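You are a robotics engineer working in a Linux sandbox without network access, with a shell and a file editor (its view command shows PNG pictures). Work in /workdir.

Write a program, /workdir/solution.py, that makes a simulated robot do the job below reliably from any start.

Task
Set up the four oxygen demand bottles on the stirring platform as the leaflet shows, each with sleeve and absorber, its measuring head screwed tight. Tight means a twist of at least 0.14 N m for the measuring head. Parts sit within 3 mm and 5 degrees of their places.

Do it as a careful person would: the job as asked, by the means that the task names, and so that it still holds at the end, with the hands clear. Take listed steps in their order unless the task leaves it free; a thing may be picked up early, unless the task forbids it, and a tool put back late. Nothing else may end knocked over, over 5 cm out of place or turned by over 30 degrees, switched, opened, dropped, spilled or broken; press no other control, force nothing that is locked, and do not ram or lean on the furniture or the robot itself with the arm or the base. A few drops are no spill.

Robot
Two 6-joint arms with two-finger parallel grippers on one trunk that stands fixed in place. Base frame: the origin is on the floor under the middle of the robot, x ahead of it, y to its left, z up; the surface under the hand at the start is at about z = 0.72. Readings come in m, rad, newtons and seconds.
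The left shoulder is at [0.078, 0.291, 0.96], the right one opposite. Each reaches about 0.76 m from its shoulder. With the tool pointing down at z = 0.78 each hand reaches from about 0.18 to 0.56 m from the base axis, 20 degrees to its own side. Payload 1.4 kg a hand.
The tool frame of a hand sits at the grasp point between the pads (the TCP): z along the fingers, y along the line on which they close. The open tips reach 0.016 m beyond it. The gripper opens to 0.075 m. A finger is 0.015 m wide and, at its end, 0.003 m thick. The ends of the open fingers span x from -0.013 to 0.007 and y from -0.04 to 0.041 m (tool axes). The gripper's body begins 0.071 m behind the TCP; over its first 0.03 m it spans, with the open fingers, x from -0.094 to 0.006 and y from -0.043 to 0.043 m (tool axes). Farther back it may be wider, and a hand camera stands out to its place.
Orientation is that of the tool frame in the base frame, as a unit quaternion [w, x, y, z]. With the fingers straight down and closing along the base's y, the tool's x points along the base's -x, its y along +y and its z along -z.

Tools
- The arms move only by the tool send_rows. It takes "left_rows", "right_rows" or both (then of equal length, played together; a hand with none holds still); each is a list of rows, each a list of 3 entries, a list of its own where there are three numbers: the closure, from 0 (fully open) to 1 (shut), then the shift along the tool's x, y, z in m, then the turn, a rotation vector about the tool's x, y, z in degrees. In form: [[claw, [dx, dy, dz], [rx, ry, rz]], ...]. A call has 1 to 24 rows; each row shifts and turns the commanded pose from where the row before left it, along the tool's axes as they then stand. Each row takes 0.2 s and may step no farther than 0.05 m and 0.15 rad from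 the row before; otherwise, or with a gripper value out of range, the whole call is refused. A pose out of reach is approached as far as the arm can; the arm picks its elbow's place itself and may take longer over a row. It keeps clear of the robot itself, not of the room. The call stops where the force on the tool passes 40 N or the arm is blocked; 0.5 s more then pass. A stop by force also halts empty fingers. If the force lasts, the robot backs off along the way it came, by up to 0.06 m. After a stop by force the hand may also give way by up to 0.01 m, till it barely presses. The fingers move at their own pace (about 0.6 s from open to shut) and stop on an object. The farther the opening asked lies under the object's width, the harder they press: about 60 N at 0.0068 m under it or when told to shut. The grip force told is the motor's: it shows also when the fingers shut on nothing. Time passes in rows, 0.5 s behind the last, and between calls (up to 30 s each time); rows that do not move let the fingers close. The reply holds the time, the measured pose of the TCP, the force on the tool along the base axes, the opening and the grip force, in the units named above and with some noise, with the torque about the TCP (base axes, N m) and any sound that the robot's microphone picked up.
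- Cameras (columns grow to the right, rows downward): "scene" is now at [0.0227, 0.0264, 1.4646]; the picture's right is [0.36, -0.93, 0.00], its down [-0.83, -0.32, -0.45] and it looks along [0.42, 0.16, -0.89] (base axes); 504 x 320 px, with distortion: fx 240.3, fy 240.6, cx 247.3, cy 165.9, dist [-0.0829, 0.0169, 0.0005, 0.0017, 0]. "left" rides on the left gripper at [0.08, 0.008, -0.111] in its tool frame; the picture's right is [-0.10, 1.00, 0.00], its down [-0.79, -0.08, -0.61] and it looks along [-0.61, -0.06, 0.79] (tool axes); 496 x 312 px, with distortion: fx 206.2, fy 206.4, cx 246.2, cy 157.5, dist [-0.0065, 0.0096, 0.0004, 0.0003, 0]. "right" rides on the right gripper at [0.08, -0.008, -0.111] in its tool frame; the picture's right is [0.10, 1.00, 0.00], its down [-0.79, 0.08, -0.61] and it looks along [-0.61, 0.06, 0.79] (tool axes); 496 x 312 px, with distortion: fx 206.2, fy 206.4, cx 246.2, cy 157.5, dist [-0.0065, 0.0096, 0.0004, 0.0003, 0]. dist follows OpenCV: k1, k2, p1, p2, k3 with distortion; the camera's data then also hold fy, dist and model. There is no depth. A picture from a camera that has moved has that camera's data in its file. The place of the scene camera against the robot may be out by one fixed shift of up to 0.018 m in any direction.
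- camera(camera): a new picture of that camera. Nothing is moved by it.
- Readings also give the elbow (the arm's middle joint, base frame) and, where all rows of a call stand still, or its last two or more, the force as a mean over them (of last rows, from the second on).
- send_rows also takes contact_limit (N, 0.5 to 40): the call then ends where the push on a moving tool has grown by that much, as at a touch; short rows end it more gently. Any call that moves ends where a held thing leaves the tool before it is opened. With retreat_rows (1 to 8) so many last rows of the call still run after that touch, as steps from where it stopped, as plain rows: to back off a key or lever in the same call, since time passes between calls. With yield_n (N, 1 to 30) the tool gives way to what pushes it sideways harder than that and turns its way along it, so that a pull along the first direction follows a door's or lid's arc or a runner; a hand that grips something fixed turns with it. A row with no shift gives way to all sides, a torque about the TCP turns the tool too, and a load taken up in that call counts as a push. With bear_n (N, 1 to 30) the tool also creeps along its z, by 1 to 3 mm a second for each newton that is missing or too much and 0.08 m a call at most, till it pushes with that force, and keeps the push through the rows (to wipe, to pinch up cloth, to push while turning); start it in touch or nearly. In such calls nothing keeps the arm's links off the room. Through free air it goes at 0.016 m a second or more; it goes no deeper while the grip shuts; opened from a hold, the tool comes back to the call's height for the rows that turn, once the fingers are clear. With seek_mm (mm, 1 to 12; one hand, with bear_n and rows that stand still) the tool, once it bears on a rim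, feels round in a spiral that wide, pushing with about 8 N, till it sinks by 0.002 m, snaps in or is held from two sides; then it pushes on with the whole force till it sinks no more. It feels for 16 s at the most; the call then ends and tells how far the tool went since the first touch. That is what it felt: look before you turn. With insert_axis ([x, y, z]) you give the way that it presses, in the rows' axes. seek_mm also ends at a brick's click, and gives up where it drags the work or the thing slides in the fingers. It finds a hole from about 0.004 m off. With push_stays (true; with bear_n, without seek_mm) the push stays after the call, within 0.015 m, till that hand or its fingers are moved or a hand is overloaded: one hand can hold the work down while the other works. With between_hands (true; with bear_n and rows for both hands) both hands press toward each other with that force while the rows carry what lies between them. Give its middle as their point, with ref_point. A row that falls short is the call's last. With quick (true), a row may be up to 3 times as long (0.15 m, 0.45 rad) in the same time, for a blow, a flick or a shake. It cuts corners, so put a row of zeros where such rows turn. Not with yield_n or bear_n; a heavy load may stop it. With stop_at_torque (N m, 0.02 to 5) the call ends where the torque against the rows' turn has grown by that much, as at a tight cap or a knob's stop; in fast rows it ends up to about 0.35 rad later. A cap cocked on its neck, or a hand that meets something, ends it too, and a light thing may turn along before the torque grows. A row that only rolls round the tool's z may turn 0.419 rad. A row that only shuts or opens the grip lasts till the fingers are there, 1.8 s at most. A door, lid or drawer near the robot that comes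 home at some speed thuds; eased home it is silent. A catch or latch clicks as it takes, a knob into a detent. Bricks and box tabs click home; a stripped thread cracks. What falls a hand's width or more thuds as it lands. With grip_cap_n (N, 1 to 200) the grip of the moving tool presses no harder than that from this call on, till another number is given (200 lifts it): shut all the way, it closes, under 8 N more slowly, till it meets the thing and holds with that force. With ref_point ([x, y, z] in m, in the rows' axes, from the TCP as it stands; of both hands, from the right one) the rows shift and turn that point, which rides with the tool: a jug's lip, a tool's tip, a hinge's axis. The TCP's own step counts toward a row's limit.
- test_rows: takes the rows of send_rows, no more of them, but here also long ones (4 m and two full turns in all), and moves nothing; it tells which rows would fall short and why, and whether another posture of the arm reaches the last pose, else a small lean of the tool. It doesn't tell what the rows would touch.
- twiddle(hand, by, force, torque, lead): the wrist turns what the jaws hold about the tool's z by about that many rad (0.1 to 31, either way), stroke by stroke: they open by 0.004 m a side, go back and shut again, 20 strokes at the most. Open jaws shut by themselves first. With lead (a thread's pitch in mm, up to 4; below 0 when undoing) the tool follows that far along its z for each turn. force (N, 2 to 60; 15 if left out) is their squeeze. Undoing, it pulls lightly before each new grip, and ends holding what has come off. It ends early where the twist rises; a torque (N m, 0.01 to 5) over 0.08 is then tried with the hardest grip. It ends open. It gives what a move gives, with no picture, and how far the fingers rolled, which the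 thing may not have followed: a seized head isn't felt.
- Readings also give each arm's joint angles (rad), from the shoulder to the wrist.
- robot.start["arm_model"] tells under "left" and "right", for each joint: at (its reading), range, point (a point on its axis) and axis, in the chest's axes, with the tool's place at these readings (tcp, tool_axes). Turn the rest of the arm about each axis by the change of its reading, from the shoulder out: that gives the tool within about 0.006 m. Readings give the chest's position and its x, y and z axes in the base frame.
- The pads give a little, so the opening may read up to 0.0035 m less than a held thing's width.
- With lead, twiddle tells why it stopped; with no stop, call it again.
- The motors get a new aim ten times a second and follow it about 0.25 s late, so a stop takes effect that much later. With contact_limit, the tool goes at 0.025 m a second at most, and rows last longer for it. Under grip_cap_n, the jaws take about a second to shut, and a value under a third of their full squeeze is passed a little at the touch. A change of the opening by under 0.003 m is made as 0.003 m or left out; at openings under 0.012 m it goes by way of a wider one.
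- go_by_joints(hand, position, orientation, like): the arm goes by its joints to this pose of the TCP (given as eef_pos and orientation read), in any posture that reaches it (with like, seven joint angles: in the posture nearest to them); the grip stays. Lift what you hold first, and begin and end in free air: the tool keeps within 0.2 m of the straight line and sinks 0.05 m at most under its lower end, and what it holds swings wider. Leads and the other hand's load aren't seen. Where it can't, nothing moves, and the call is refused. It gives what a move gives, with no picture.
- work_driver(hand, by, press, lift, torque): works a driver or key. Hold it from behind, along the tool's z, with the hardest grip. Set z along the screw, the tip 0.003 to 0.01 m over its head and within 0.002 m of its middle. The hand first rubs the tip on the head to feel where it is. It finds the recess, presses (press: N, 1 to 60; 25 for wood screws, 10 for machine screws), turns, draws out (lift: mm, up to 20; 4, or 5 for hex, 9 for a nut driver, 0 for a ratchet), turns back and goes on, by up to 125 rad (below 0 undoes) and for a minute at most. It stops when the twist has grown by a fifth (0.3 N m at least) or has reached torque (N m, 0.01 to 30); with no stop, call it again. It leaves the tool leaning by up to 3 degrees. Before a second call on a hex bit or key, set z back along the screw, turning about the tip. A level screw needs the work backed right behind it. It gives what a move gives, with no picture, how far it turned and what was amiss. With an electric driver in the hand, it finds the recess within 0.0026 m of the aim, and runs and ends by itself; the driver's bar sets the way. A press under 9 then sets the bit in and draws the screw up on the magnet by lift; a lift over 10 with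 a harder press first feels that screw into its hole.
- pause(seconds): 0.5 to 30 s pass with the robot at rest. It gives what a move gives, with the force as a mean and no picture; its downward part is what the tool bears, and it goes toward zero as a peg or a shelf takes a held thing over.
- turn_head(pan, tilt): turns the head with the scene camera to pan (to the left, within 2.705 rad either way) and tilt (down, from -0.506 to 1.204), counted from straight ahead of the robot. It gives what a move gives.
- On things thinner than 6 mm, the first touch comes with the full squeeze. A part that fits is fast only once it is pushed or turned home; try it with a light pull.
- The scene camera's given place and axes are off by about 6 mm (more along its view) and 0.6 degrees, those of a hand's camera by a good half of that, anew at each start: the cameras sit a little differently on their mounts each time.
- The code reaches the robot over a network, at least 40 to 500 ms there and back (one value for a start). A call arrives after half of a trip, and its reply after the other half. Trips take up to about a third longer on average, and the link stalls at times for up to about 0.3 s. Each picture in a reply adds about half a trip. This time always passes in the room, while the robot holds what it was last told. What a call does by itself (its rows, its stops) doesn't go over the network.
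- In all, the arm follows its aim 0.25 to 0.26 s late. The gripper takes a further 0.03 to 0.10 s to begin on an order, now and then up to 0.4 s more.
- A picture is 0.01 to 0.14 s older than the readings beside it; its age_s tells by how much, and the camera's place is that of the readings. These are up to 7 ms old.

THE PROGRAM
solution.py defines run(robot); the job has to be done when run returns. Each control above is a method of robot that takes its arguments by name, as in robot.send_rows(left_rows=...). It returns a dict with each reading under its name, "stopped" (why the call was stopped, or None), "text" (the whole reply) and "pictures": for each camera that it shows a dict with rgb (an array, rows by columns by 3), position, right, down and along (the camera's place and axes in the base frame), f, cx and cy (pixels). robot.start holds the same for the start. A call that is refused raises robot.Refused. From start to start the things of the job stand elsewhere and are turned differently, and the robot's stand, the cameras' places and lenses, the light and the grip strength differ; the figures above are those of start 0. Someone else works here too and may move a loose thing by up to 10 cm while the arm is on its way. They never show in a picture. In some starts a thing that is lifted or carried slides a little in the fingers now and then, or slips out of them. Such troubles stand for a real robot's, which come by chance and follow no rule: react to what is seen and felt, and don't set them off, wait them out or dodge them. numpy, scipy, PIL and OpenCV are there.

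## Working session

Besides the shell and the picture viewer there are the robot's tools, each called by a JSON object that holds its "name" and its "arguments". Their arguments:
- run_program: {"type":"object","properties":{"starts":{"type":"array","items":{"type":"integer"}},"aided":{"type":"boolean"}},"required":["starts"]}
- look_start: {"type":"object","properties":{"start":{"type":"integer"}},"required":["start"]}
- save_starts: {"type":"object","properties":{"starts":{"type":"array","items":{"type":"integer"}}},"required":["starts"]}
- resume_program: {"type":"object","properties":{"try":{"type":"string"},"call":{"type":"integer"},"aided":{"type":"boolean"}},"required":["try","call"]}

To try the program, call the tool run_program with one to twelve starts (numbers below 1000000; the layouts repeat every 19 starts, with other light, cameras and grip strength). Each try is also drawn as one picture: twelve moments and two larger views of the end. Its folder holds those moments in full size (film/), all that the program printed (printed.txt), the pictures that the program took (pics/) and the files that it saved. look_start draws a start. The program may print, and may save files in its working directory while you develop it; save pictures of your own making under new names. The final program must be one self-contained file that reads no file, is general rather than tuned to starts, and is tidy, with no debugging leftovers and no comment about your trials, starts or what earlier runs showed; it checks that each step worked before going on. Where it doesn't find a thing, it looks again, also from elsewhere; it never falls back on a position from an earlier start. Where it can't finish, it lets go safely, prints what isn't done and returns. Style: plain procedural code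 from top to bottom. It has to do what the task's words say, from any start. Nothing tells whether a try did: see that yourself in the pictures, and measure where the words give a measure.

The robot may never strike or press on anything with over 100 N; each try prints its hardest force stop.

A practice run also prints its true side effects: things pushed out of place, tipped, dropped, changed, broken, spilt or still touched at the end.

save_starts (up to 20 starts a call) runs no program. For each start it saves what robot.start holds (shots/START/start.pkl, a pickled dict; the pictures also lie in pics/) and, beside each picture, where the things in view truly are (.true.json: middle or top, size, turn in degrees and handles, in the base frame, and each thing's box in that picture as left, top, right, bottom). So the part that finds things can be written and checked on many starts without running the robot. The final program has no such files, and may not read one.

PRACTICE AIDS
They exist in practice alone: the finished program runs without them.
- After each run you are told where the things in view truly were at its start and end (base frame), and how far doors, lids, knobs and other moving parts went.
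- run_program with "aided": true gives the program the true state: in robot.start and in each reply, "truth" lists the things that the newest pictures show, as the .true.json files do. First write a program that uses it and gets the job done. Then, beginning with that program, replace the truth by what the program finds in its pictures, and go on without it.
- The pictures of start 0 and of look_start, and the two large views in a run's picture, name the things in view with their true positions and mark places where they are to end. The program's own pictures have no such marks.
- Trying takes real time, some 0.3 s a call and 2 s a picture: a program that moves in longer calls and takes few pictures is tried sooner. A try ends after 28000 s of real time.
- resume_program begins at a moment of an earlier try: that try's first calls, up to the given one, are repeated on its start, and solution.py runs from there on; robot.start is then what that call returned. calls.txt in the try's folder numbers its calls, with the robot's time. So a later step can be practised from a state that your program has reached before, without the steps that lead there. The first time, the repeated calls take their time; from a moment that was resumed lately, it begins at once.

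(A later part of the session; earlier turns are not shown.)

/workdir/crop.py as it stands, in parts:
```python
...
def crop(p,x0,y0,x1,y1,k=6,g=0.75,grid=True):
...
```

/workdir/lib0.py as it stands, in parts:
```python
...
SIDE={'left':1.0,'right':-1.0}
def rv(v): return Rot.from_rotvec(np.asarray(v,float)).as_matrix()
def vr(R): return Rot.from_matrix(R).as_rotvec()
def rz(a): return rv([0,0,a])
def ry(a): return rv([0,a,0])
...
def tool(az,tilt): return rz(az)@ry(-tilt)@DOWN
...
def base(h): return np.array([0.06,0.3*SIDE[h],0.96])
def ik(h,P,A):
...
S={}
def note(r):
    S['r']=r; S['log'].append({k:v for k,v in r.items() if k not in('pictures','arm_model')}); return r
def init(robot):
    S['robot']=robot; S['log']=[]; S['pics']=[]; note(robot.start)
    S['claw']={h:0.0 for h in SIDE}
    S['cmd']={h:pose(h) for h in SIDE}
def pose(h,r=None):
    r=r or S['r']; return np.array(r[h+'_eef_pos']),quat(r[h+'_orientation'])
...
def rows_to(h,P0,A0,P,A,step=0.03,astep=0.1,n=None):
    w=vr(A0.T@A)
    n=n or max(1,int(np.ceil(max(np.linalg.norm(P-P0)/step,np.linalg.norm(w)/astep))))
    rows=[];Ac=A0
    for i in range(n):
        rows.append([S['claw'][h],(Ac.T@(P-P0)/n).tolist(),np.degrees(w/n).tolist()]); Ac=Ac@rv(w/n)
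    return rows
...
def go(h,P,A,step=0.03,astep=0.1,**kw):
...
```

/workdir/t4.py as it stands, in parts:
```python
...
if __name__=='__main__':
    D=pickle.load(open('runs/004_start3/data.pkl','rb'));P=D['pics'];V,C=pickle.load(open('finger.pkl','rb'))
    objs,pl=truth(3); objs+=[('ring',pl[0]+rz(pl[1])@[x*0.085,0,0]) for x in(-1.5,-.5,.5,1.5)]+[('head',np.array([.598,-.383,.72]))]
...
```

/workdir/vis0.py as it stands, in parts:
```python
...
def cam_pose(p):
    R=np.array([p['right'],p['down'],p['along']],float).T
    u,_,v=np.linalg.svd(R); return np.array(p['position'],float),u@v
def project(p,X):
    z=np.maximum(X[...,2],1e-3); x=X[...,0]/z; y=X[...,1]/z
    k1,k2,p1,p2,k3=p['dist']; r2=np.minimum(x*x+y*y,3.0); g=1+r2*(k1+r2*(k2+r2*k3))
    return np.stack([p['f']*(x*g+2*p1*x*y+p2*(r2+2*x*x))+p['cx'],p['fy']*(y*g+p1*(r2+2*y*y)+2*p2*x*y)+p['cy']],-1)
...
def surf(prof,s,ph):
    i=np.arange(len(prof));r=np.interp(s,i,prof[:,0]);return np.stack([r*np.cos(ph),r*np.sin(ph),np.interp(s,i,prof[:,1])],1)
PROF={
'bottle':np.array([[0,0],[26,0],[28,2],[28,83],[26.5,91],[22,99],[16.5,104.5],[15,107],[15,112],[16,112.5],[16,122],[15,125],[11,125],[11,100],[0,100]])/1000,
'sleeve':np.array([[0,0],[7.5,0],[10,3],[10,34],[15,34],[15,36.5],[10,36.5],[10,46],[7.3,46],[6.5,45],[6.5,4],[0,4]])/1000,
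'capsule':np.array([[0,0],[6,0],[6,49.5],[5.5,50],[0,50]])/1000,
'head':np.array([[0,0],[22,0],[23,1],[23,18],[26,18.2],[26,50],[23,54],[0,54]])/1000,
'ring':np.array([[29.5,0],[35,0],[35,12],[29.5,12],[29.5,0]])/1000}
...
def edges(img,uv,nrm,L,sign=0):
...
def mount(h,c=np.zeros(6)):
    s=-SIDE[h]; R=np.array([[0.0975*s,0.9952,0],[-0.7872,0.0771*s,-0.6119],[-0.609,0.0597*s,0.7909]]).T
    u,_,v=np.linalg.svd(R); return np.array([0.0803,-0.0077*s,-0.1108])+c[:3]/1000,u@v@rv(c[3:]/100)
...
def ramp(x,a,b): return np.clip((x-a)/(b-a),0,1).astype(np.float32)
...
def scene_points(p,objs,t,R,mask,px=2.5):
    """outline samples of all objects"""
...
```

```bash
cd /workdir && cat > t5.py <<'E'
from t4 import *
import vis0
D=pickle.load(open('runs/004_start3/data.pkl','rb'));P=D['pics']
res,objs=pickle.load(open('reg.pkl','rb'))
ids=[i for i in res if i not in(4,14,16)]
cams={i:res[i][:2] for i in ids}
o0=[c.copy() for k,c in objs]
# parameter -> list of (kind,vertex,coord)
par=[[('bottle',1,0)],[('bottle',2,0),('bottle',3,0)],[('bottle',2,1)]]+[[('bottle',i,0)] for i in(4,5,6)]+[[('bottle',3,1)],[('bottle',7,0),('bottle',8,0)],[('bottle',8,1),('bottle',9,1)],[('bottle',9,0),('bottle',10,0)],[('bottle',11,0)],[('bottle',12,0),('bottle',13,0)],[('bottle',11,1),('bottle',12,1)]]
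par+=[[('sleeve',1,0)],[('sleeve',2,1)],[('sleeve',2,0),('sleeve',3,0)],[('sleeve',3,1),('sleeve',4,1)],[('sleeve',4,0),('sleeve',5,0)],[('sleeve',5,1),('sleeve',6,1)],[('sleeve',6,0),('sleeve',7,0)],[('sleeve',8,0)],[('sleeve',7,1),('sleeve',8,1)]]
par+=[[('capsule',1,0),('capsule',2,0)],[('capsule',3,0)],[('capsule',3,1),('capsule',4,1)]]
par+=[[('head',1,0)],[('head',2,0),('head',3,0)],[('head',3,1),('head',4,1)],[('head',4,0)],[('head',5,0)],[('head',5,1)],[('head',6,0)],[('head',6,1),('head',7,1)]]
par+=[[('ring',0,0),('ring',3,0),('ring',4,0)],[('ring',1,0),('ring',2,0)],[('ring',0,1),('ring',1,1),('ring',4,1)],[('ring',2,1),('ring',3,1)]]
for it,L in enumerate([2.5,2,1.5,1.5]):
    M=[]
    for n,i in enumerate(ids):
        p=P[i];t,R=cams[i]
        for o in scene_points(p,objs,t,R,res[i][2]):
            d,m=edges(p['rgb'].astype(np.float32),o['uv'],o['n'],L);o['e']=o['uv']+d[:,None]*o['n'];o['w']=ramp(m,4,20);o['c']=n;o['d']=d
            if o['k']=='capsule': o['w']*=o['X'][:,2]>0.752
            M.append(o)
    nP=len(par);nO=len(objs);N=nP+2*nO+6*len(ids)
    for gn in range(4):
        H=np.zeros((N,N));g=np.zeros(N);allr=[]
        for o in M:
            p=P[ids[o['c']]];t,R=cams[ids[o['c']]];pr=PROF[o['k']];c=objs[o['j']][1]
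            X=surf(pr,o['s'],o['ph'])+c;f=lambda X:(project(p,(X-t)@R)*o['n']).sum(1)
            r=f(X)-(o['e']*o['n']).sum(1);G=np.stack([(f(X+e*1e-5)-f(X))/1e-5 for e in np.eye(3)],1)
            J=np.zeros((len(r),N))
            for a,q in enumerate(par):
                if q[0][0]==o['k']:
                    pp=pr.copy()
                    for _,v,k in q: pp[v,k]+=1
                    J[:,a]=(G*(surf(pp,o['s'],o['ph'])+c-X)).sum(1)
            J[:,nP+2*o['j']:nP+2*o['j']+2]=G[:,:2];b=nP+2*nO+6*o['c'];J[:,b:b+3]=-G;J[:,b+3:b+6]=-np.cross(X-t,G)
            w=o['w']/(1+(r/(.2*L))**2)/0.5**2;H+=J.T@(J*w[:,None]);g+=J.T@(w*r);allr.append(r);o['r']=r
        H[:nP,:nP]+=np.eye(nP)/0.001**2
        for j,(k,c) in enumerate(objs):
            s=1/(0.003 if k=='ring' else 0.0001)**2;a=nP+2*j;H[a:a+2,a:a+2]+=np.eye(2)*s;g[a:a+2]+=s*(c-o0[j])[:2]
        x=-np.linalg.solve(H+1e-3*np.eye(N),g)
        for a,q in enumerate(par):
            for k,v,c in q: PROF[k][v,c]+=x[a]
        for j,(k,c) in enumerate(objs): c[:2]+=x[nP+2*j:nP+2*j+2]
        for n,i in enumerate(ids): b=nP+2*nO+6*n;cams[i]=(cams[i][0]+x[b:b+3],rv(x[b+3:b+6])@cams[i][1])
    print(it,np.median(abs(np.concatenate(allr))))
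for k in PROF: print(k,(PROF[k]*1e3).round(2).tolist())
print([(k,((c-a)*1e3).round(1)[:2].tolist()) for (k,c),a in zip(objs,o0)])
for k in PROF:
    s=np.concatenate([o['s'] for o in M if o['k']==k]);r=np.concatenate([o['r'] for o in M if o['k']==k]);q=np.where(s%1==0,s,np.floor(s)+.5)
    print(k,[(float(a),int((q==a).sum()),round(float(np.median(r[q==a])),2),round(float(np.median(abs(r[q==a]))),2)) for a in np.unique(q)])
pickle.dump((cams,objs,PROF),open('ba.pkl','wb'))
def over(i,x0,y0,x1,y1,k):
    im=crop(P[i],x0,y0,x1,y1,k,grid=False)
    for o in scene_points(P[i],objs,*cams[i],res[i][2],1.5):
        for u in o['uv']: cv2.circle(im,(int((u[0]-x0+.5)*k),int((u[1]-y0+.5)*k)),1,(0,255,0),-1)
    return im
cv2.imwrite('v/a.png',vs([hs([over(15,225,95,300,240,4),over(13,320,20,420,120,5),over(37,330,50,395,135,7)]),hs([over(36,200,65,280,155,5),over(9,195,20,320,120,4),over(38,340,40,410,110,6)])]))
E
time python3 t5.py
```

```text
0 0.32967474019329757
1 0.21068316864580083
2 0.16508571956640594
3 0.15854618452792124
bottle [[0.0, 0.0], [24.63, 0.0], [26.83, 1.91], [26.83, 82.39], [24.16, 91.0], [19.26, 99.0], [14.68, 104.5], [14.93, 107.0], [14.93, 112.48], [15.49, 112.98], [15.49, 122.0], [14.67, 125.49], [11.47, 125.49], [11.47, 100.0], [0.0, 100.0]]
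sleeve [[0.0, 0.0], [6.91, 0.0], [9.68, 4.57], [9.68, 34.61], [15.19, 34.61], [15.19, 37.48], [10.89, 37.48], [10.89, 46.54], [7.82, 46.54], [6.5, 45.0], [6.5, 4.0], [0.0, 4.0]]
capsule [[0.0, 0.0], [5.93, 0.0], [5.93, 49.5], [5.1, 50.77], [0.0, 50.77]]
head [[0.0, 0.0], [22.42, 0.0], [23.65, 1.0], [23.65, 17.41], [25.84, 17.61], [25.91, 50.29], [23.02, 54.6], [0.0, 54.6]]
ring [[30.69, -1.36], [35.09, -1.36], [35.09, 12.52], [30.69, 12.52], [30.69, -1.36]]
[('bottle', [0.0, -0.0]), ('sleeve', [-0.4, -0.3]), ('capsule', [0.1, 0.1]), ('bottle', [0.1, 0.1]), ('sleeve', [0.0, 0.1]), ('capsule', [0.1, 0.2]), ('bottle', [-0.2, 0.0]), ('sleeve', [0.4, 0.3]), ('capsule', [0.3, -0.2]), ('bottle', [-0.2, -0.2]), ('sleeve', [0.0, 0.1]), ('capsule', [-0.3, 0.1]), ('head', [-0.0, -0.0]), ('head', [-0.2, -0.1]), ('head', [0.1, -0.2]), ('ring', [-0.2, 4.5]), ('ring', [-0.4, 1.4]), ('ring', [-0.5, -1.7]), ('ring', [-0.6, -4.7]), ('head', [0.1, 0.2])]
bottle [(1.0, 345, 0.02, 0.08), (1.5, 90, 0.02, 0.08), (2.0, 839, 0.02, 0.19), (2.5, 1798, 0.05, 0.43), (3.0, 137, 0.13, 0.24), (3.5, 210, -0.1, 0.37), (4.0, 138, 0.36, 0.53), (4.5, 201, 0.1, 0.49), (5.0, 28, 0.17, 0.65), (5.5, 96, 0.09, 0.41), (6.5, 126, -0.01, 0.28), (7.0, 8, 0.6, 0.6), (7.5, 99, 0.02, 0.14), (8.5, 92, -0.15, 0.41), (9.0, 287, 0.03, 0.23), (9.5, 201, 0.05, 0.29), (10.0, 47, 0.15, 0.23), (10.5, 120, 0.15, 0.25), (11.0, 1074, 0.09, 0.42), (12.0, 855, -0.01, 0.22)]
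sleeve [(1.0, 131, 0.07, 0.1), (1.5, 81, -0.05, 0.09), (2.0, 324, 0.04, 0.09), (2.5, 365, 0.01, 0.08), (4.0, 762, 0.04, 0.17), (4.5, 131, 0.07, 0.09), (5.0, 1282, -0.02, 0.17), (6.0, 588, 0.01, 0.13), (6.5, 233, -0.01, 0.3), (7.0, 1243, 0.05, 0.23), (8.0, 962, -0.15, 0.26), (9.0, 304, 0.17, 0.25)]
capsule [(1.0, 495, 0.2, 0.81), (1.5, 1410, -0.03, 0.4), (2.0, 294, 0.17, 0.19), (2.5, 89, -0.04, 0.12), (3.0, 200, 0.01, 0.08)]
head [(1.0, 327, 0.03, 0.08), (1.5, 82, 0.0, 0.11), (2.0, 675, 0.04, 0.1), (2.5, 210, -0.09, 0.14), (4.0, 1075, 0.0, 0.11), (4.5, 714, -0.01, 0.19), (5.0, 338, 0.12, 0.21), (5.5, 136, -0.01, 0.08), (6.0, 672, -0.01, 0.09)]
ring [(1.0, 2486, 0.04, 0.16), (1.5, 539, 0.18, 0.23), (2.0, 5770, -0.02, 0.08), (3.0, 5045, -0.05, 0.19)]
real	0m10.008s
user	0m14.952s
sys	0m0.064s
```

View /workdir/v/a.png

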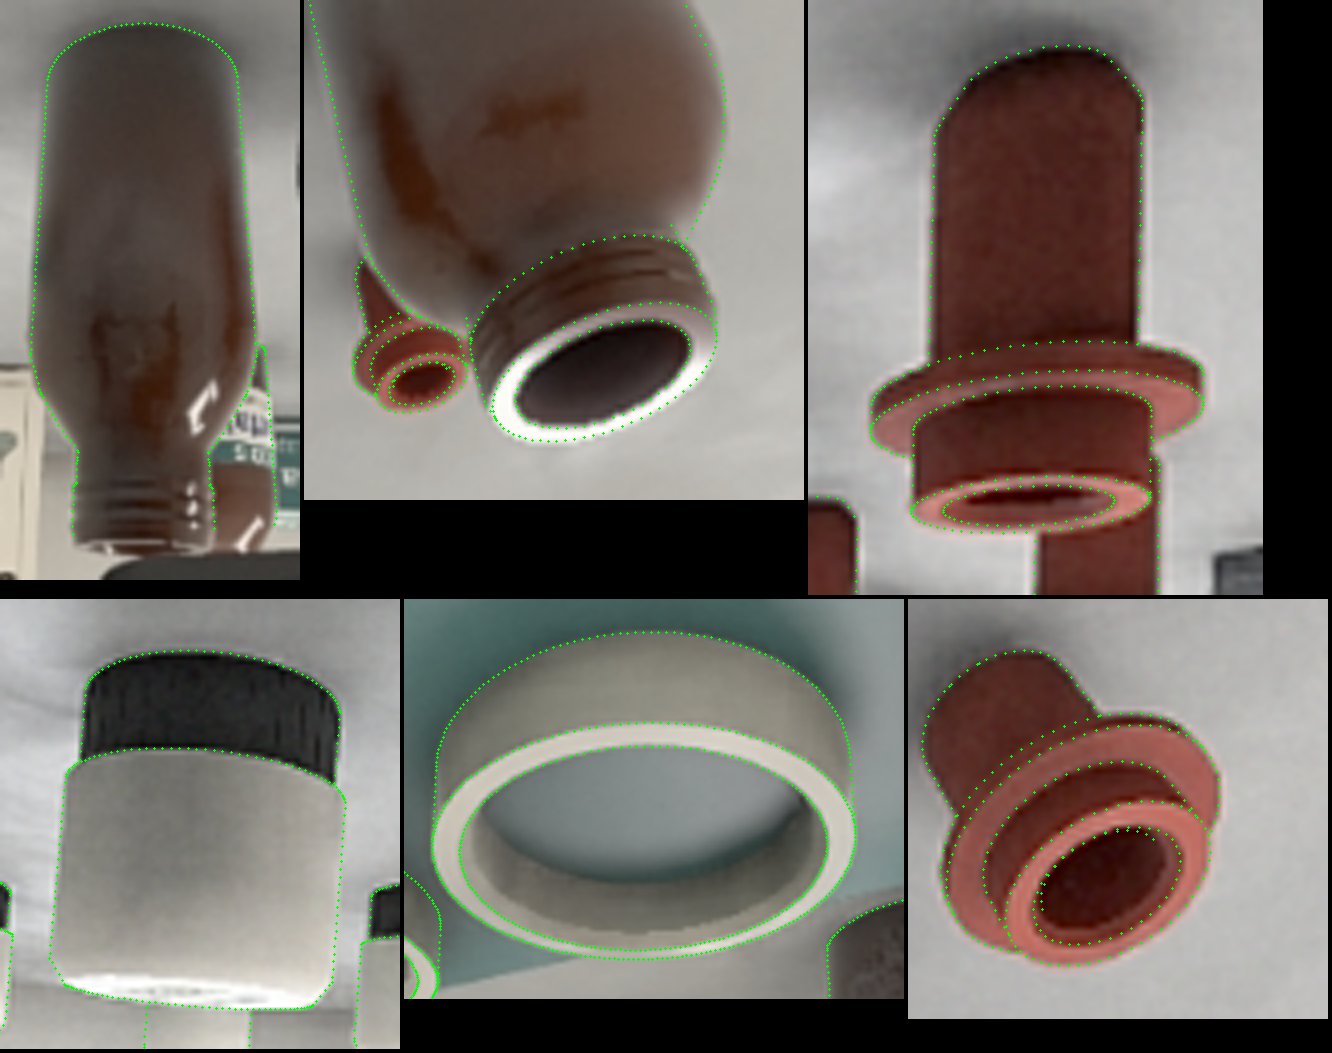

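```bash
cd /workdir && cat >> lib0.py <<'E'
def fk(h,q):
    s=SIDE[h];R=rz(-s*q[0]);p=base(h)+R@[0.02,0,0]
    R=R@ry(q[1]);p=p+R@[0,0,0.264];R=R@ry(q[3]-np.pi/2);p=p+R@[0.245,0,0.06]
    R=R@ry(q[4]);p=p+R@[0.074,0,0];R=R@rz(s*(q[5]-np.pi/2))@ry(np.pi/2)@rz(-s*q[6])
    return p+R@[0.044,0,0.1663],R
E
cat > t6.py <<'E'
from t4 import *
D=pickle.load(open('runs/004_start3/data.pkl','rb'));P=D['pics'];V,C=pickle.load(open('finger.pkl','rb'))
res,_=pickle.load(open('reg.pkl','rb'));cams,objs,_=pickle.load(open('ba.pkl','rb'))
for h in SIDE:
    mt=mount(h,C[6+(h=='right')]);data=[]
    for i in cams:
        p=P[i]
        if p['cam']!=h: continue
        t0,R0=cam_pose(p);tn,Rn=mount(h);A0=R0@Rn.T;P0=t0-A0@tn;t,R=cams[i];A=R@mt[1].T;Pt=t-A@mt[0]
        q=ik(h,P0,A0)[0];qc=ik(h,*p['cmd'])[0] if i<39 else q;data.append((i,q,Pt,A,qc-q))
        print(i,'dP',((Pt-P0)*1e3).round(1),'dq',np.degrees(ik(h,Pt,A)[0]-q).round(1),'q',q.round(2),'cmd-q',np.degrees(qc-q).round(1),((P0-pose(h,res[i][3])[0])*1e3).round(1))
    def model(x,q,m,e):
        q=q.copy();q[[0,1,3,4,5,6]]+=x[:6];p,A=fk(h,q)
        if m>=3:
            r=np.hypot(*(p-base(h))[:2]);ph=q[1]+q[3]+q[4]-np.pi/2
            q[1]+=x[12]*r;q[3]+=x[13]*(r-.264*np.sin(q[1]));q[4]+=x[14]*np.cos(ph)*.25;p,A=fk(h,q)
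        if m>=4: q+=x[15]*np.clip(e/0.005,-1,1)*0.01;p,A=fk(h,q)
        if m>=1: p=p+A@x[6:9]
        if m>=2: A=A@rv(x[9:12])
        return p,A
    for m in range(5):
        f=lambda x:np.concatenate([np.r_[(model(x,q,m,e)[0]-Pt)*1e3,np.degrees(vr(model(x,q,m,e)[1]@A.T))*3] for i,q,Pt,A,e in data]+[x*3])
        r=least_squares(f,np.zeros(16));e=r.fun[:-16].reshape(-1,6)
        print(h,m,'rms',e.std(0)/[1,1,1,3,3,3],np.degrees(r.x[:6]).round(1),(r.x[6:9]*1e3).round(1),np.degrees(r.x[9:12]).round(1),r.x[12:])
E
python3 t6.py
```

```text
0 dP [0.6 0.8 2.6] dq [-1.9 -0.4  0.  -0.1  0.  -2.5  2.2] q [-0.    0.24  0.    1.68  1.23  1.57 -0.01] cmd-q [ 0.3  0.2  0.  -0.4 -0.2  0.   0.4] [-0.4 -0.7  0.3]
1 dP [-1.3  2.   0.7] dq [-1.4 -1.   0.   1.4 -0.8 -2.   2.7] q [0.42 0.57 0.   1.2  1.37 1.57 0.01] cmd-q [-0.2  0.4  0.   0.3 -0.2  0.2 -0.5] [-0.3 -0.5  0.5]
2 dP [0.2 0.6 2.2] dq [-1.1 -0.8  0.   0.9 -0.4 -1.8  2.7] q [0.35 0.54 0.   1.28 1.34 1.57 0.7 ] cmd-q [-0.5 -0.8  0.   0.4 -0.3 -0.   0.2] [-0.5 -0.8 -0. ]
3 dP [-4.   3.5 -0.8] dq [-1.5 -0.9  0.   1.3 -0.5 -2.2  2.8] q [ 0.49  0.54  0.    1.28  1.34  1.57 -0.7 ] cmd-q [ 0.  -0.7  0.   0.3 -0.  -0.  -0.3] [-0.2 -0.8  0.2]
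5 dP [-3.3  3.3  0.7] dq [-1.6 -1.1  0.   1.3 -0.4 -2.3  2.4] q [0.41 0.24 0.   1.68 0.88 1.57 0.  ] cmd-q [ 0.1 -0.6  0.   0.3 -0.4  0.  -0. ] [-0.1 -0.7  0. ]
6 dP [-4.7  2.1  0.2] dq [-1.5 -1.2  0.   1.1 -0.  -2.7  2.3] q [ 0.42 -0.05  0.    2.1   0.4   1.57 -0.  ] cmd-q [-0.1 -0.3  0.   0.5 -0.8 -0.   0.1] [-0.5 -0.4  0.1]
7 dP [-4.1  1.8  0.7] dq [-1.1 -1.2  0.   1.7 -0.7 -2.4  2.6] q [ 0.39  0.56  0.    1.43  0.7   1.56 -0.01] cmd-q [-0.2  1.3  0.  -1.7  0.8  0.3  0.5] [ 0.9 -0.3 -0. ]
8 dP [-2.6  4.9  0.5] dq [-1.3 -1.3  0.   2.3 -1.1 -2.2  2.6] q [ 0.43  0.84  0.    1.2   0.74  1.57 -0.  ] cmd-q [-0.1  1.   0.  -0.1 -0.2  0.1  0.2] [-0.3 -0.4 -0. ]
9 dP [-4.3  3.6 -0.1] dq [-1.2 -0.9  0.   1.7 -0.8 -2.6  2.4] q [ 0.43  0.66  0.    1.78 -0.    1.57 -0.  ] cmd-q [ 0.   0.6  0.   0.9 -1.1  0.2  0.2] [-0.4 -0.3  0.1]
12 dP [1.1 0.5 2.1] dq [-1.4 -0.3  0.   0.1 -0.2 -2.6  2.5] q [-0.08  0.71  0.    1.2   1.22  1.57 -0.01] cmd-q [ 0.1  0.9  0.  -0.3  0.2  0.2  0.3] [-0.8 -0.5 -0. ]
13 dP [-0.9  1.6  2. ] dq [-1.8 -0.6  0.   0.4 -0.2 -3.1  2.3] q [-0.07  0.3   0.    1.84  0.56  1.57 -0.  ] cmd-q [-0.2  1.   0.  -0.1 -0.3 -0.1  0.2] [-0.6 -0.9  0.2]
15 dP [-0.1  0.6  3.1] dq [-1.9 -0.5  0.  -0.   0.5 -3.1  2.2] q [-0.05  0.3   0.    2.27  0.13  1.57  0.  ] cmd-q [-0.2  0.2  0.   0.4 -0.1  0.3 -0. ] [-0.8 -1.4  0.1]
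17 dP [-2.7  5.3 -1. ] dq [-1.3 -1.1  0.   2.4 -1.3 -1.8  2.6] q [ 0.76  0.81  0.    1.42  0.9   1.56 -0.  ] cmd-q [-0.2  1.1  0.  -0.3  0.1  0.4  0.1] [ 0.  -0.1  0.5]
18 dP [-3.7  6.8 -1. ] dq [-1.5 -1.1  0.   2.  -0.8 -2.2  2.2] q [0.77 0.47 0.   2.01 0.22 1.57 0.  ] cmd-q [-0.5  1.2  0.   0.4 -1.1 -0.1 -0.2] [-0.1 -0.4 -0.1]
left 0 rms [2.2975 1.4756 1.5808 0.3072 0.195  0.2024] [-1.4 -0.7  1.  -0.3 -2.3  2.5] [0. 0. 0.] [0. 0. 0.] [0. 0. 0. 0.]
left 1 rms [2.1599 1.3706 1.2055 0.2974 0.1795 0.1974] [-1.2  0.   0.5 -0.7 -2.3  2.7] [ 2.   1.6 -3.9] [0. 0. 0.] [0. 0. 0. 0.]
left 2 rms [2.0143 1.305  1.2127 0.2861 0.2174 0.1899] [-1.   0.3  0.2 -0.  -1.6  1.4] [ 0.5 -0.2 -4. ] [ 0.7 -0.7 -1.4] [0. 0. 0. 0.]
left 3 rms [2.0445 1.2789 1.1548 0.2807 0.1746 0.1901] [-1.  -0.4  0.8 -0.1 -1.6  3. ] [ 0.3  1.  -2.9] [ 0.7 -0.6  0.1] [ 0.02  -0.035  0.049  0.   ]
left 4 rms [2.0473 1.2849 1.1444 0.2826 0.1727 0.1819] [-1.  -0.4  0.9 -0.1 -1.6  3.1] [ 0.3  1.  -2.9] [ 0.7 -0.6  0.2] [ 0.021  -0.0375  0.0523 -0.0292]
24 dP [-0.5  0.1  2.3] dq [-0.3 -2.6  0.   2.2 -2.2 -0.7 -0.6] q [-0.    0.24  0.    1.69  1.22  1.57 -0.  ] cmd-q [ 0.   0.2  0.  -1.1  0.6 -0.1  0.1] [ 0.6 -0.5 -0.3]
25 dP [-0.6  3.6  2.6] dq [ 0.3 -2.3  0.   2.8 -2.8 -0.5  0. ] q [0.53 0.67 0.   1.03 1.43 1.57 0.01] cmd-q [-0.1  0.8  0.  -0.9  0.2 -0.1 -0.5] [ 0.6  0.  -0.6]
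26 dP [-2.   4.1  1.3] dq [ 0.3 -2.5  0.   3.3 -3.1 -0.7  0.1] q [ 0.6   0.64  0.    1.12  1.39  1.57 -0.71] cmd-q [ 0.2 -0.7  0.  -0.2  0.2 -0.  -0.2] [ 0.6  0.3 -0.4]
27 dP [-1.6  4.2  2. ] dq [ 0.6 -2.3  0.   3.  -2.9 -0.2  0. ] q [0.46 0.63 0.   1.13 1.39 1.57 0.71] cmd-q [-0.2 -0.4  0.  -0.6  0.5 -0.   0.3] [-0.1 -0.8 -0.1]
28 dP [-2.2  4.   3.2] dq [ 0.7 -2.1  0.   2.4 -2.4 -0.   0.1] q [0.43 0.51 0.   1.32 1.32 1.57 1.46] cmd-q [-0.4 -1.1  0.   0.6 -0.1 -0.1  0.2] [ 0.1 -0.4 -0.3]
29 dP [-2.1  2.2  4.6] dq [ 0.3 -2.3  0.   2.3 -2.2 -0.2  0. ] q [0.53 0.33 0.   1.57 0.9  1.58 0.  ] cmd-q [ 0.3 -1.   0.   0.3 -0.  -0.4 -0. ] [ 0.9 -0.5 -0.5]
30 dP [-4.1  1.   6.9] dq [ 0.4 -2.5  0.   2.  -1.7 -0.1 -0.1] q [0.53 0.05 0.   2.01 0.39 1.57 0.  ] cmd-q [ 0.3 -1.1  0.   0.6 -0.3 -0.1 -0. ] [ 0.7 -0.5 -0.6]
31 dP [-3.6  3.5  4.8] dq [ 0.5 -2.7  0.   3.9 -3.4 -0.3 -0.2] q [ 0.52  0.71  0.    1.2   0.79  1.57 -0.  ] cmd-q [-0.3  0.3  0.  -0.6  0.6 -0.2  0. ] [ 0.6 -0.6 -0. ]
32 dP [-2.7  1.   4.9] dq [ 0.2 -2.9  0.   5.1 -4.2 -0.2 -0.2] q [ 0.62  0.96  0.    1.03  0.62  1.57 -0.  ] cmd-q [ 0.2  0.3  0.   1.1 -0.7 -0.   0.1] [ 0.2 -0.9 -3.1]
33 dP [-3.9  0.6  5.7] dq [ 0.3 -2.4  0.   4.  -3.6 -0.1 -0.4] q [0.67 0.8  0.   1.15 0.32 1.57 0.  ] cmd-q [ 0.2 -1.   0.   1.3 -0.8  0.2 -0.1] [ 0.5 -0.4 -0.9]
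34 dP [-0.7  1.7  2.6] dq [-0.  -2.6  0.   3.1 -3.1 -0.7 -0.5] q [0.01 0.55 0.   1.8  0.78 1.57 0.  ] cmd-q [-0.3  0.5  0.   0.8 -0.6  0.1 -0.2] [ 0.7 -0.5 -0.5]
35 dP [-1.8  0.4  6.2] dq [-0.2 -2.8  0.   2.5 -2.2 -0.7 -0.5] q [ 0.01  0.21  0.    2.34  0.15  1.57 -0.  ] cmd-q [-0.1 -0.   0.   0.7 -0.6  0.   0.2] [ 0.4 -0.3 -0.6]
36 dP [-3.4  0.9  9.1] dq [-0.1 -2.5  0.   2.6 -2.6 -0.7 -0.6] q [ 0.01  0.24  0.    2.96 -0.9   1.57 -0.01] cmd-q [ 0.2 -0.2  0.   0.3 -0.1  0.2  0.4] [ 0.6 -0.6 -0.2]
37 dP [-4.2  1.7  8.4] dq [ 0.6 -3.1  0.   2.5 -1.9 -0.1 -0.1] q [ 0.4   0.12  0.    2.88 -0.65  1.57 -0.  ] cmd-q [ 0.1  0.4  0.   0.6 -0.9  0.2  0.1] [ 0.7 -0.7 -0.5]
38 dP [-1.9  2.8  3.9] dq [ 0.4 -2.6  0.   2.7 -2.6 -0.3 -0.1] q [ 0.39  0.37  0.    2.08  0.51  1.58 -0.  ] cmd-q [ 0.  -0.3  0.   1.  -0.2 -0.4  0.2] [ 0.6 -0.1 -0.5]
39 dP [-5.3  1.9  7.7] dq [ 1.3 -3.9  0.   1.7 -0.1  0.6  0.3] q [ 0.68 -0.3   0.    2.81 -0.15  1.56 -0.01] cmd-q [0. 0. 0. 0. 0. 0. 0.] [ 0.5 -0.7 -1.1]
40 dP [-3.5  4.2  4. ] dq [ 0.9 -2.4  0.   2.  -2.  -0.3  0.3] q [ 0.69  0.2   0.    2.05  0.71  1.57 -0.  ] cmd-q [0. 0. 0. 0. 0. 0. 0.] [ 0.4 -0.3 -0.5]
right 0 rms [0.7914 1.6585 2.9461 0.2087 0.1632 0.1134] [ 0.3 -2.   2.2 -2.3 -0.4 -0.2] [0. 0. 0.] [0. 0. 0.] [0. 0. 0. 0.]
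right 1 rms [1.2519 1.5861 2.0854 0.2181 0.1621 0.1135] [ 0.3 -1.2  1.7 -2.6 -0.4 -0.2] [ 2.3 -0.4 -4. ] [0. 0. 0.] [0. 0. 0. 0.]
right 2 rms [1.0489 1.3964 1.9419 0.2642 0.1718 0.1154] [ 0.3 -0.9  1.3 -1.9 -0.6 -0.1] [ 0.7 -0.5 -4.3] [ 0.2 -0.9 -0.1] [0. 0. 0. 0.]
right 3 rms [0.9271 1.4734 1.2172 0.1925 0.1633 0.1147] [ 0.3 -2.9  2.7 -2.3 -0.6  0.8] [ 0.2 -1.  -2.3] [ 0.2 -0.4 -1. ] [ 0.0571 -0.0383  0.01    0.    ]
right 4 rms [0.9019 1.4653 1.1527 0.1953 0.1667 0.0825] [ 0.3 -3.   2.8 -2.3 -0.6  0.4] [ 0.1 -0.7 -2.3] [ 0.2 -0.5 -0.6] [ 0.0592 -0.0428  0.0145 -0.0951]
```

```bash
cd /workdir && python3 - <<'E'
s=open('t6.py').read()
s=s.replace("        print(i,'dP'","        0 and print(i,'dP'")
s=s.replace("        return p,A\n","        return p+x[16:19],A\n").replace("np.zeros(16))","np.zeros(19))").replace("[:-16]","[:-19]")
open('t6.py','w').write(s)
E
python3 t6.py
```

```text
left 0 rms [1.0231 0.9817 1.3767 0.2923 0.1436 0.1779] [-0.4 -0.3  0.9 -0.8 -2.1  3.5] [-0.  0.  0.] [ 0. -0. -0.] [ 0.      0.      0.     -0.      0.0009  0.0077  0.0026]
left 1 rms [0.7069 0.9976 1.1575 0.3082 0.1428 0.1792] [-0.4  0.1  0.1 -0.4 -2.1  3.5] [ 1.6 -0.2 -4. ] [ 0. -0.  0.] [ 0.      0.      0.     -0.      0.0012  0.0076 -0.0018]
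left 2 rms [0.7014 0.9253 1.1516 0.3127 0.1256 0.1793] [-0.4  0.2  0.1 -0.  -2.1  1.7] [ 0.7 -1.5 -3.7] [ 0.  -0.4 -1.7] [-0.     -0.      0.      0.      0.0015  0.0074 -0.0011]
left 3 rms [0.665  0.8845 1.1482 0.3006 0.0926 0.1793] [-0.4 -0.7  0.8 -0.  -2.1  2. ] [ 0.5 -1.2 -3.2] [ 0.  -0.4 -1.5] [ 0.0234 -0.0382  0.0498 -0.      0.0021  0.0074 -0.0024]
left 4 rms [0.6541 0.8852 1.142  0.3008 0.0892 0.1586] [-0.4 -0.9  1.   0.1 -2.1  2.2] [ 0.3 -1.1 -3.9] [ 0.  -0.5 -1.3] [ 0.0298 -0.0521  0.0586 -0.0746  0.0025  0.0074 -0.0036]
right 0 rms [0.6234 1.2014 1.0794 0.1863 0.1578 0.1148] [-0.1 -0.2  0.6 -2.5 -0.6 -0.6] [ 0.  0. -0.] [-0.  0.  0.] [-0.     -0.     -0.      0.     -0.0089 -0.0009  0.0039]
right 1 rms [0.7195 0.8855 0.6441 0.1956 0.1577 0.1162] [-0.2  0.1  0.1 -2.4 -0.6 -0.6] [ 1.5  0.2 -2.8] [-0. -0. -0.] [-0.     -0.      0.      0.     -0.0085 -0.0006  0.0019]
right 2 rms [0.6494 0.7861 0.5069 0.1411 0.1585 0.117 ] [-0.2  0.2  0.1 -2.1 -0.6 -0.3] [ 0.8 -0.  -2.4] [ 0.1 -0.5 -0.3] [ 0.     -0.     -0.     -0.     -0.0078 -0.0005  0.003 ]
right 3 rms [0.5108 0.738  0.4706 0.1099 0.0711 0.1172] [-0.2 -0.6  0.3 -2.2 -0.6  0.3] [ 0.4 -0.6 -1.3] [ 0.1 -0.4 -1. ] [ 0.0156  0.0112  0.008   0.     -0.0076 -0.0002  0.0027]
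right 4 rms [0.4705 0.5516 0.421  0.1015 0.083  0.0804] [-0.2 -0.7  0.4 -2.2 -0.6  0. ] [ 0.1 -0.3 -1.7] [ 0.  -0.4 -0.6] [ 0.0195  0.0039  0.0106 -0.1231 -0.0078 -0.0002  0.0021]
```

```bash
cd /workdir && cat > e3.py <<'E'
J=[0,1,3,4,5,6]
def jrows(h,qs):
    rows=[]
    for q in qs:
        P,A=fk(h,q); rows+=rows_to(h,*S['cmd'][h],P,A,n=1); S['cmd'][h]=(P,A)
    return rows
def both(qs,tag):
    r=note(S['robot'].send_rows(**{h+'_rows':jrows(h,qs[h]) for h in SIDE}))
    S['rec'].append((tag,{h:(qs[h][-1],r[h+'_joint angles'],r[h+'_eef_pos'],r[h+'_orientation'],r[h+'_ft_force']) for h in SIDE}))
def run(robot):
    init(robot);S['rec']=[]
    m=np.array([1,1,0,1,1,1,1.])
    for n,(x,z,tl) in enumerate([(0.40,0.98,10),(0.62,1.02,55)]):
        q0={}
        for h in SIDE:
            P=np.array([x,0.3*SIDE[h],z]);A=tool(0,np.radians(tl));go(h,P,A);q0[h]=ik(h,P,A)[0]
        for k in list(range(0,9))+list(range(7,-9,-1))+list(range(-7,1)):
            both({h:[q0[h]+m*np.radians(0.3*k)] for h in SIDE},(n,'step',k))
        rng=np.random.default_rng(0)
        for k in range(8):
            d={h:q0[h]+m*np.radians(rng.uniform(-2,2,7)) for h in SIDE}
            both({h:[d[h]] for h in SIDE},(n,'jump',k))
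            amp=np.radians([0.6,1.6,0,1.8,1.6,0.7,0.8])
            both({h:[d[h]+amp*(-1)**i*(1-i/10) for i in range(11) for _ in range(2)] for h in SIDE},(n,'dither',k))
    pickle.dump(S['rec'],open('rec.pkl','wb'))
E
cat lib0.py e3.py > solution.py
```

```text
(no output)
```

{"name": "run_program", "arguments": {"starts": [3,22], "aided": true}}

```text
start 3: the program crashed; ended at 34 s after 37 calls; force stops 0; side effects: none; picture: runs/005_start3/film.png
truly, at the start (base frame, m): stirring platform middle [0.521, 0.054, 0.741], turned -91.0 degrees; oxygen demand bottle middle [0.694, 0.385, 0.782], turned -129.0 degrees; rubber sleeve middle [0.363, 0.016, 0.743], turned -117.0 degrees; absorber capsule middle [0.4, -0.059, 0.752], turned -109.0 degrees; oxygen demand bottle middle [0.476, 0.333, 0.782], turned 84.0 degrees; rubber sleeve middle [0.545, 0.458, 0.743], turned -144.0 degrees; absorber capsule middle [0.386, -0.099, 0.752], turned -109.0 degrees; oxygen demand bottle middle [0.46, 0.432, 0.782], turned 119.0 degrees; rubber sleeve middle [0.422, 0.01, 0.743], turned 90.0 degrees; absorber capsule middle [0.372, -0.138, 0.752], turned -109.0 degrees; oxygen demand bottle middle [0.66, 0.127, 0.782], turned 75.0 degrees; rubber sleeve middle [0.298, -0.102, 0.743], turned 77.0 degrees; absorber capsule middle [0.359, -0.178, 0.752], turned -109.0 degrees; measuring head middle [0.396, -0.297, 0.747], turned 153.0 degrees; measuring head middle [0.542, -0.209, 0.747], turned 75.0 degrees; measuring head middle [0.716, -0.278, 0.747], turned 68.0 degrees
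truly, at the end (base frame, m): stirring platform middle [0.521, 0.054, 0.741], turned -91.0 degrees; oxygen demand bottle middle [0.694, 0.385, 0.782], turned -129.0 degrees; rubber sleeve middle [0.363, 0.016, 0.743], turned -117.0 degrees; absorber capsule middle [0.4, -0.059, 0.752], turned -109.0 degrees; oxygen demand bottle middle [0.476, 0.333, 0.782], turned 84.0 degrees; rubber sleeve middle [0.545, 0.458, 0.743], turned -144.0 degrees; absorber capsule middle [0.386, -0.099, 0.752], turned -109.0 degrees; oxygen demand bottle middle [0.46, 0.432, 0.782], turned 119.0 degrees; rubber sleeve middle [0.422, 0.01, 0.743], turned 90.0 degrees; absorber capsule middle [0.372, -0.138, 0.752], turned -109.0 degrees; oxygen demand bottle middle [0.66, 0.127, 0.782], turned 75.0 degrees; rubber sleeve middle [0.298, -0.102, 0.743], turned 77.0 degrees; absorber capsule middle [0.359, -0.178, 0.752], turned -109.0 degrees; measuring head middle [0.396, -0.297, 0.747], turned 153.0 degrees; measuring head middle [0.598, -0.383, 0.747], turned 13.0 degrees; measuring head middle [0.542, -0.209, 0.747], turned 75.0 degrees
Traceback (most recent call last):
  File "solution.py", line 91, in run
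    both({h:[d[h]+amp*(-1)**i*(1-i/10) for i in range(11) for _ in range(2)] for h in SIDE},(n,'dither',k))
    ~~~~^^^^^^^^^^^^^^^^^^^^^^^^^^^^^^^^^^^^^^^^^^^^^^^^^^^^^^^^^^^^^^^^^^^^^^^^^^^^^^^^^^^^^^^^^^^^^^^^^^^
  File "solution.py", line 75, in both
    r=note(S['robot'].send_rows(**{h+'_rows':jrows(h,qs[h]) for h in SIDE}))
           ~~~~~~~~~~~~~~~~~~~~^^^^^^^^^^^^^^^^^^^^^^^^^^^^^^^^^^^^^^^^^^^^
Refused: row 3 steps farther than a row can; nothing moved

start 22: the program crashed; ended at 40 s after 37 calls; force stops 0; side effects: none; picture: runs/005_start22/film.png
truly, at the start (base frame, m): stirring platform middle [0.521, 0.054, 0.741], turned -91.0 degrees; oxygen demand bottle middle [0.694, 0.385, 0.782], turned -129.0 degrees; rubber sleeve middle [0.363, 0.016, 0.743], turned -117.0 degrees; absorber capsule middle [0.4, -0.059, 0.752], turned -109.0 degrees; oxygen demand bottle middle [0.476, 0.333, 0.782], turned 84.0 degrees; rubber sleeve middle [0.545, 0.458, 0.743], turned -144.0 degrees; absorber capsule middle [0.386, -0.099, 0.752], turned -109.0 degrees; oxygen demand bottle middle [0.46, 0.432, 0.782], turned 119.0 degrees; rubber sleeve middle [0.422, 0.01, 0.743], turned 90.0 degrees; absorber capsule middle [0.372, -0.138, 0.752], turned -109.0 degrees; oxygen demand bottle middle [0.66, 0.127, 0.782], turned 75.0 degrees; rubber sleeve middle [0.298, -0.102, 0.743], turned 77.0 degrees; absorber capsule middle [0.359, -0.178, 0.752], turned -109.0 degrees; measuring head middle [0.396, -0.297, 0.747], turned 153.0 degrees; measuring head middle [0.598, -0.383, 0.747], turned 13.0 degrees; measuring head middle [0.542, -0.209, 0.747], turned 75.0 degrees
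truly, at the end (base frame, m): stirring platform middle [0.521, 0.054, 0.741], turned -91.0 degrees; oxygen demand bottle middle [0.694, 0.385, 0.782], turned -129.0 degrees; rubber sleeve middle [0.363, 0.016, 0.743], turned -117.0 degrees; absorber capsule middle [0.4, -0.059, 0.752], turned -109.0 degrees; oxygen demand bottle middle [0.476, 0.333, 0.782], turned 84.0 degrees; rubber sleeve middle [0.545, 0.458, 0.743], turned -144.0 degrees; absorber capsule middle [0.386, -0.099, 0.752], turned -109.0 degrees; oxygen demand bottle middle [0.46, 0.432, 0.782], turned 119.0 degrees; rubber sleeve middle [0.422, 0.01, 0.743], turned 90.0 degrees; absorber capsule middle [0.372, -0.138, 0.752], turned -109.0 degrees; oxygen demand bottle middle [0.66, 0.127, 0.782], turned 75.0 degrees; rubber sleeve middle [0.298, -0.102, 0.743], turned 77.0 degrees; absorber capsule middle [0.359, -0.178, 0.752], turned -109.0 degrees; measuring head middle [0.396, -0.297, 0.747], turned 153.0 degrees; measuring head middle [0.598, -0.383, 0.747], turned 13.0 degrees; measuring head middle [0.542, -0.209, 0.747], turned 75.0 degrees
Traceback (most recent call last):
  File "solution.py", line 91, in run
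    both({h:[d[h]+amp*(-1)**i*(1-i/10) for i in range(11) for _ in range(2)] for h in SIDE},(n,'dither',k))
    ~~~~^^^^^^^^^^^^^^^^^^^^^^^^^^^^^^^^^^^^^^^^^^^^^^^^^^^^^^^^^^^^^^^^^^^^^^^^^^^^^^^^^^^^^^^^^^^^^^^^^^^
  File "solution.py", line 75, in both
    r=note(S['robot'].send_rows(**{h+'_rows':jrows(h,qs[h]) for h in SIDE}))
           ~~~~~~~~~~~~~~~~~~~~^^^^^^^^^^^^^^^^^^^^^^^^^^^^^^^^^^^^^^^^^^^^
Refused: row 3 steps farther than a row can; nothing moved
```

```bash
cd /workdir && sed -i 's/amp=np.radians(\[0.6,1.6,0,1.8,1.6,0.7,0.8\])/amp=np.radians([0.6,1.5,0,-1.7,-1.4,0.7,0.8])/' e3.py && cat lib0.py e3.py > solution.py
cat > t7.py <<'E'
import pickle,sys,numpy as np,glob
np.set_printoptions(precision=2,suppress=True,linewidth=200)
R=pickle.load(open(sys.argv[1]+'/rec.pkl','rb'));J=[0,1,3,4,5,6]
for tag,d in R:
    if tag[1]=='step' and tag[0]==1 and tag[2]%2: continue
    if tag[1]=='jump' and tag[2]>3: continue
    print(tag,*[np.degrees(d[h][0]-d[h][1])[J] for h in d])
E
```

```text
(no output)
```

{"name": "run_program", "arguments": {"starts": [3], "aided": true}}

```text
start 3: the program ran to its end; ended at 163 s after 102 calls; force stops 0; side effects: none; picture: runs/006_start3/film.png
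truly, at the start (base frame, m): stirring platform middle [0.521, 0.054, 0.741], turned -91.0 degrees; oxygen demand bottle middle [0.694, 0.385, 0.782], turned -129.0 degrees; rubber sleeve middle [0.363, 0.016, 0.743], turned -117.0 degrees; absorber capsule middle [0.4, -0.059, 0.752], turned -109.0 degrees; oxygen demand bottle middle [0.476, 0.333, 0.782], turned 84.0 degrees; rubber sleeve middle [0.545, 0.458, 0.743], turned -144.0 degrees; absorber capsule middle [0.386, -0.099, 0.752], turned -109.0 degrees; oxygen demand bottle middle [0.46, 0.432, 0.782], turned 119.0 degrees; rubber sleeve middle [0.422, 0.01, 0.743], turned 90.0 degrees; absorber capsule middle [0.372, -0.138, 0.752], turned -109.0 degrees; oxygen demand bottle middle [0.66, 0.127, 0.782], turned 75.0 degrees; rubber sleeve middle [0.298, -0.102, 0.743], turned 77.0 degrees; absorber capsule middle [0.359, -0.178, 0.752], turned -109.0 degrees; measuring head middle [0.396, -0.297, 0.747], turned 153.0 degrees; measuring head middle [0.542, -0.209, 0.747], turned 75.0 degrees; measuring head middle [0.716, -0.278, 0.747], turned 68.0 degrees
truly, at the end (base frame, m): stirring platform middle [0.521, 0.054, 0.741], turned -91.0 degrees; oxygen demand bottle middle [0.694, 0.385, 0.782], turned -129.0 degrees; rubber sleeve middle [0.363, 0.016, 0.743], turned -117.0 degrees; absorber capsule middle [0.4, -0.059, 0.752], turned -109.0 degrees; oxygen demand bottle middle [0.476, 0.333, 0.782], turned 84.0 degrees; rubber sleeve middle [0.545, 0.458, 0.743], turned -144.0 degrees; absorber capsule middle [0.386, -0.099, 0.752], turned -109.0 degrees; oxygen demand bottle middle [0.46, 0.432, 0.782], turned 119.0 degrees; rubber sleeve middle [0.422, 0.01, 0.743], turned 90.0 degrees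; absorber capsule middle [0.372, -0.138, 0.752], turned -109.0 degrees; oxygen demand bottle middle [0.66, 0.127, 0.782], turned 75.0 degrees; rubber sleeve middle [0.298, -0.102, 0.743], turned 77.0 degrees; absorber capsule middle [0.359, -0.178, 0.752], turned -109.0 degrees; measuring head middle [0.396, -0.297, 0.747], turned 153.0 degrees; measuring head middle [0.598, -0.383, 0.747], turned 13.0 degrees; measuring head middle [0.542, -0.209, 0.747], turned 75.0 degrees
```

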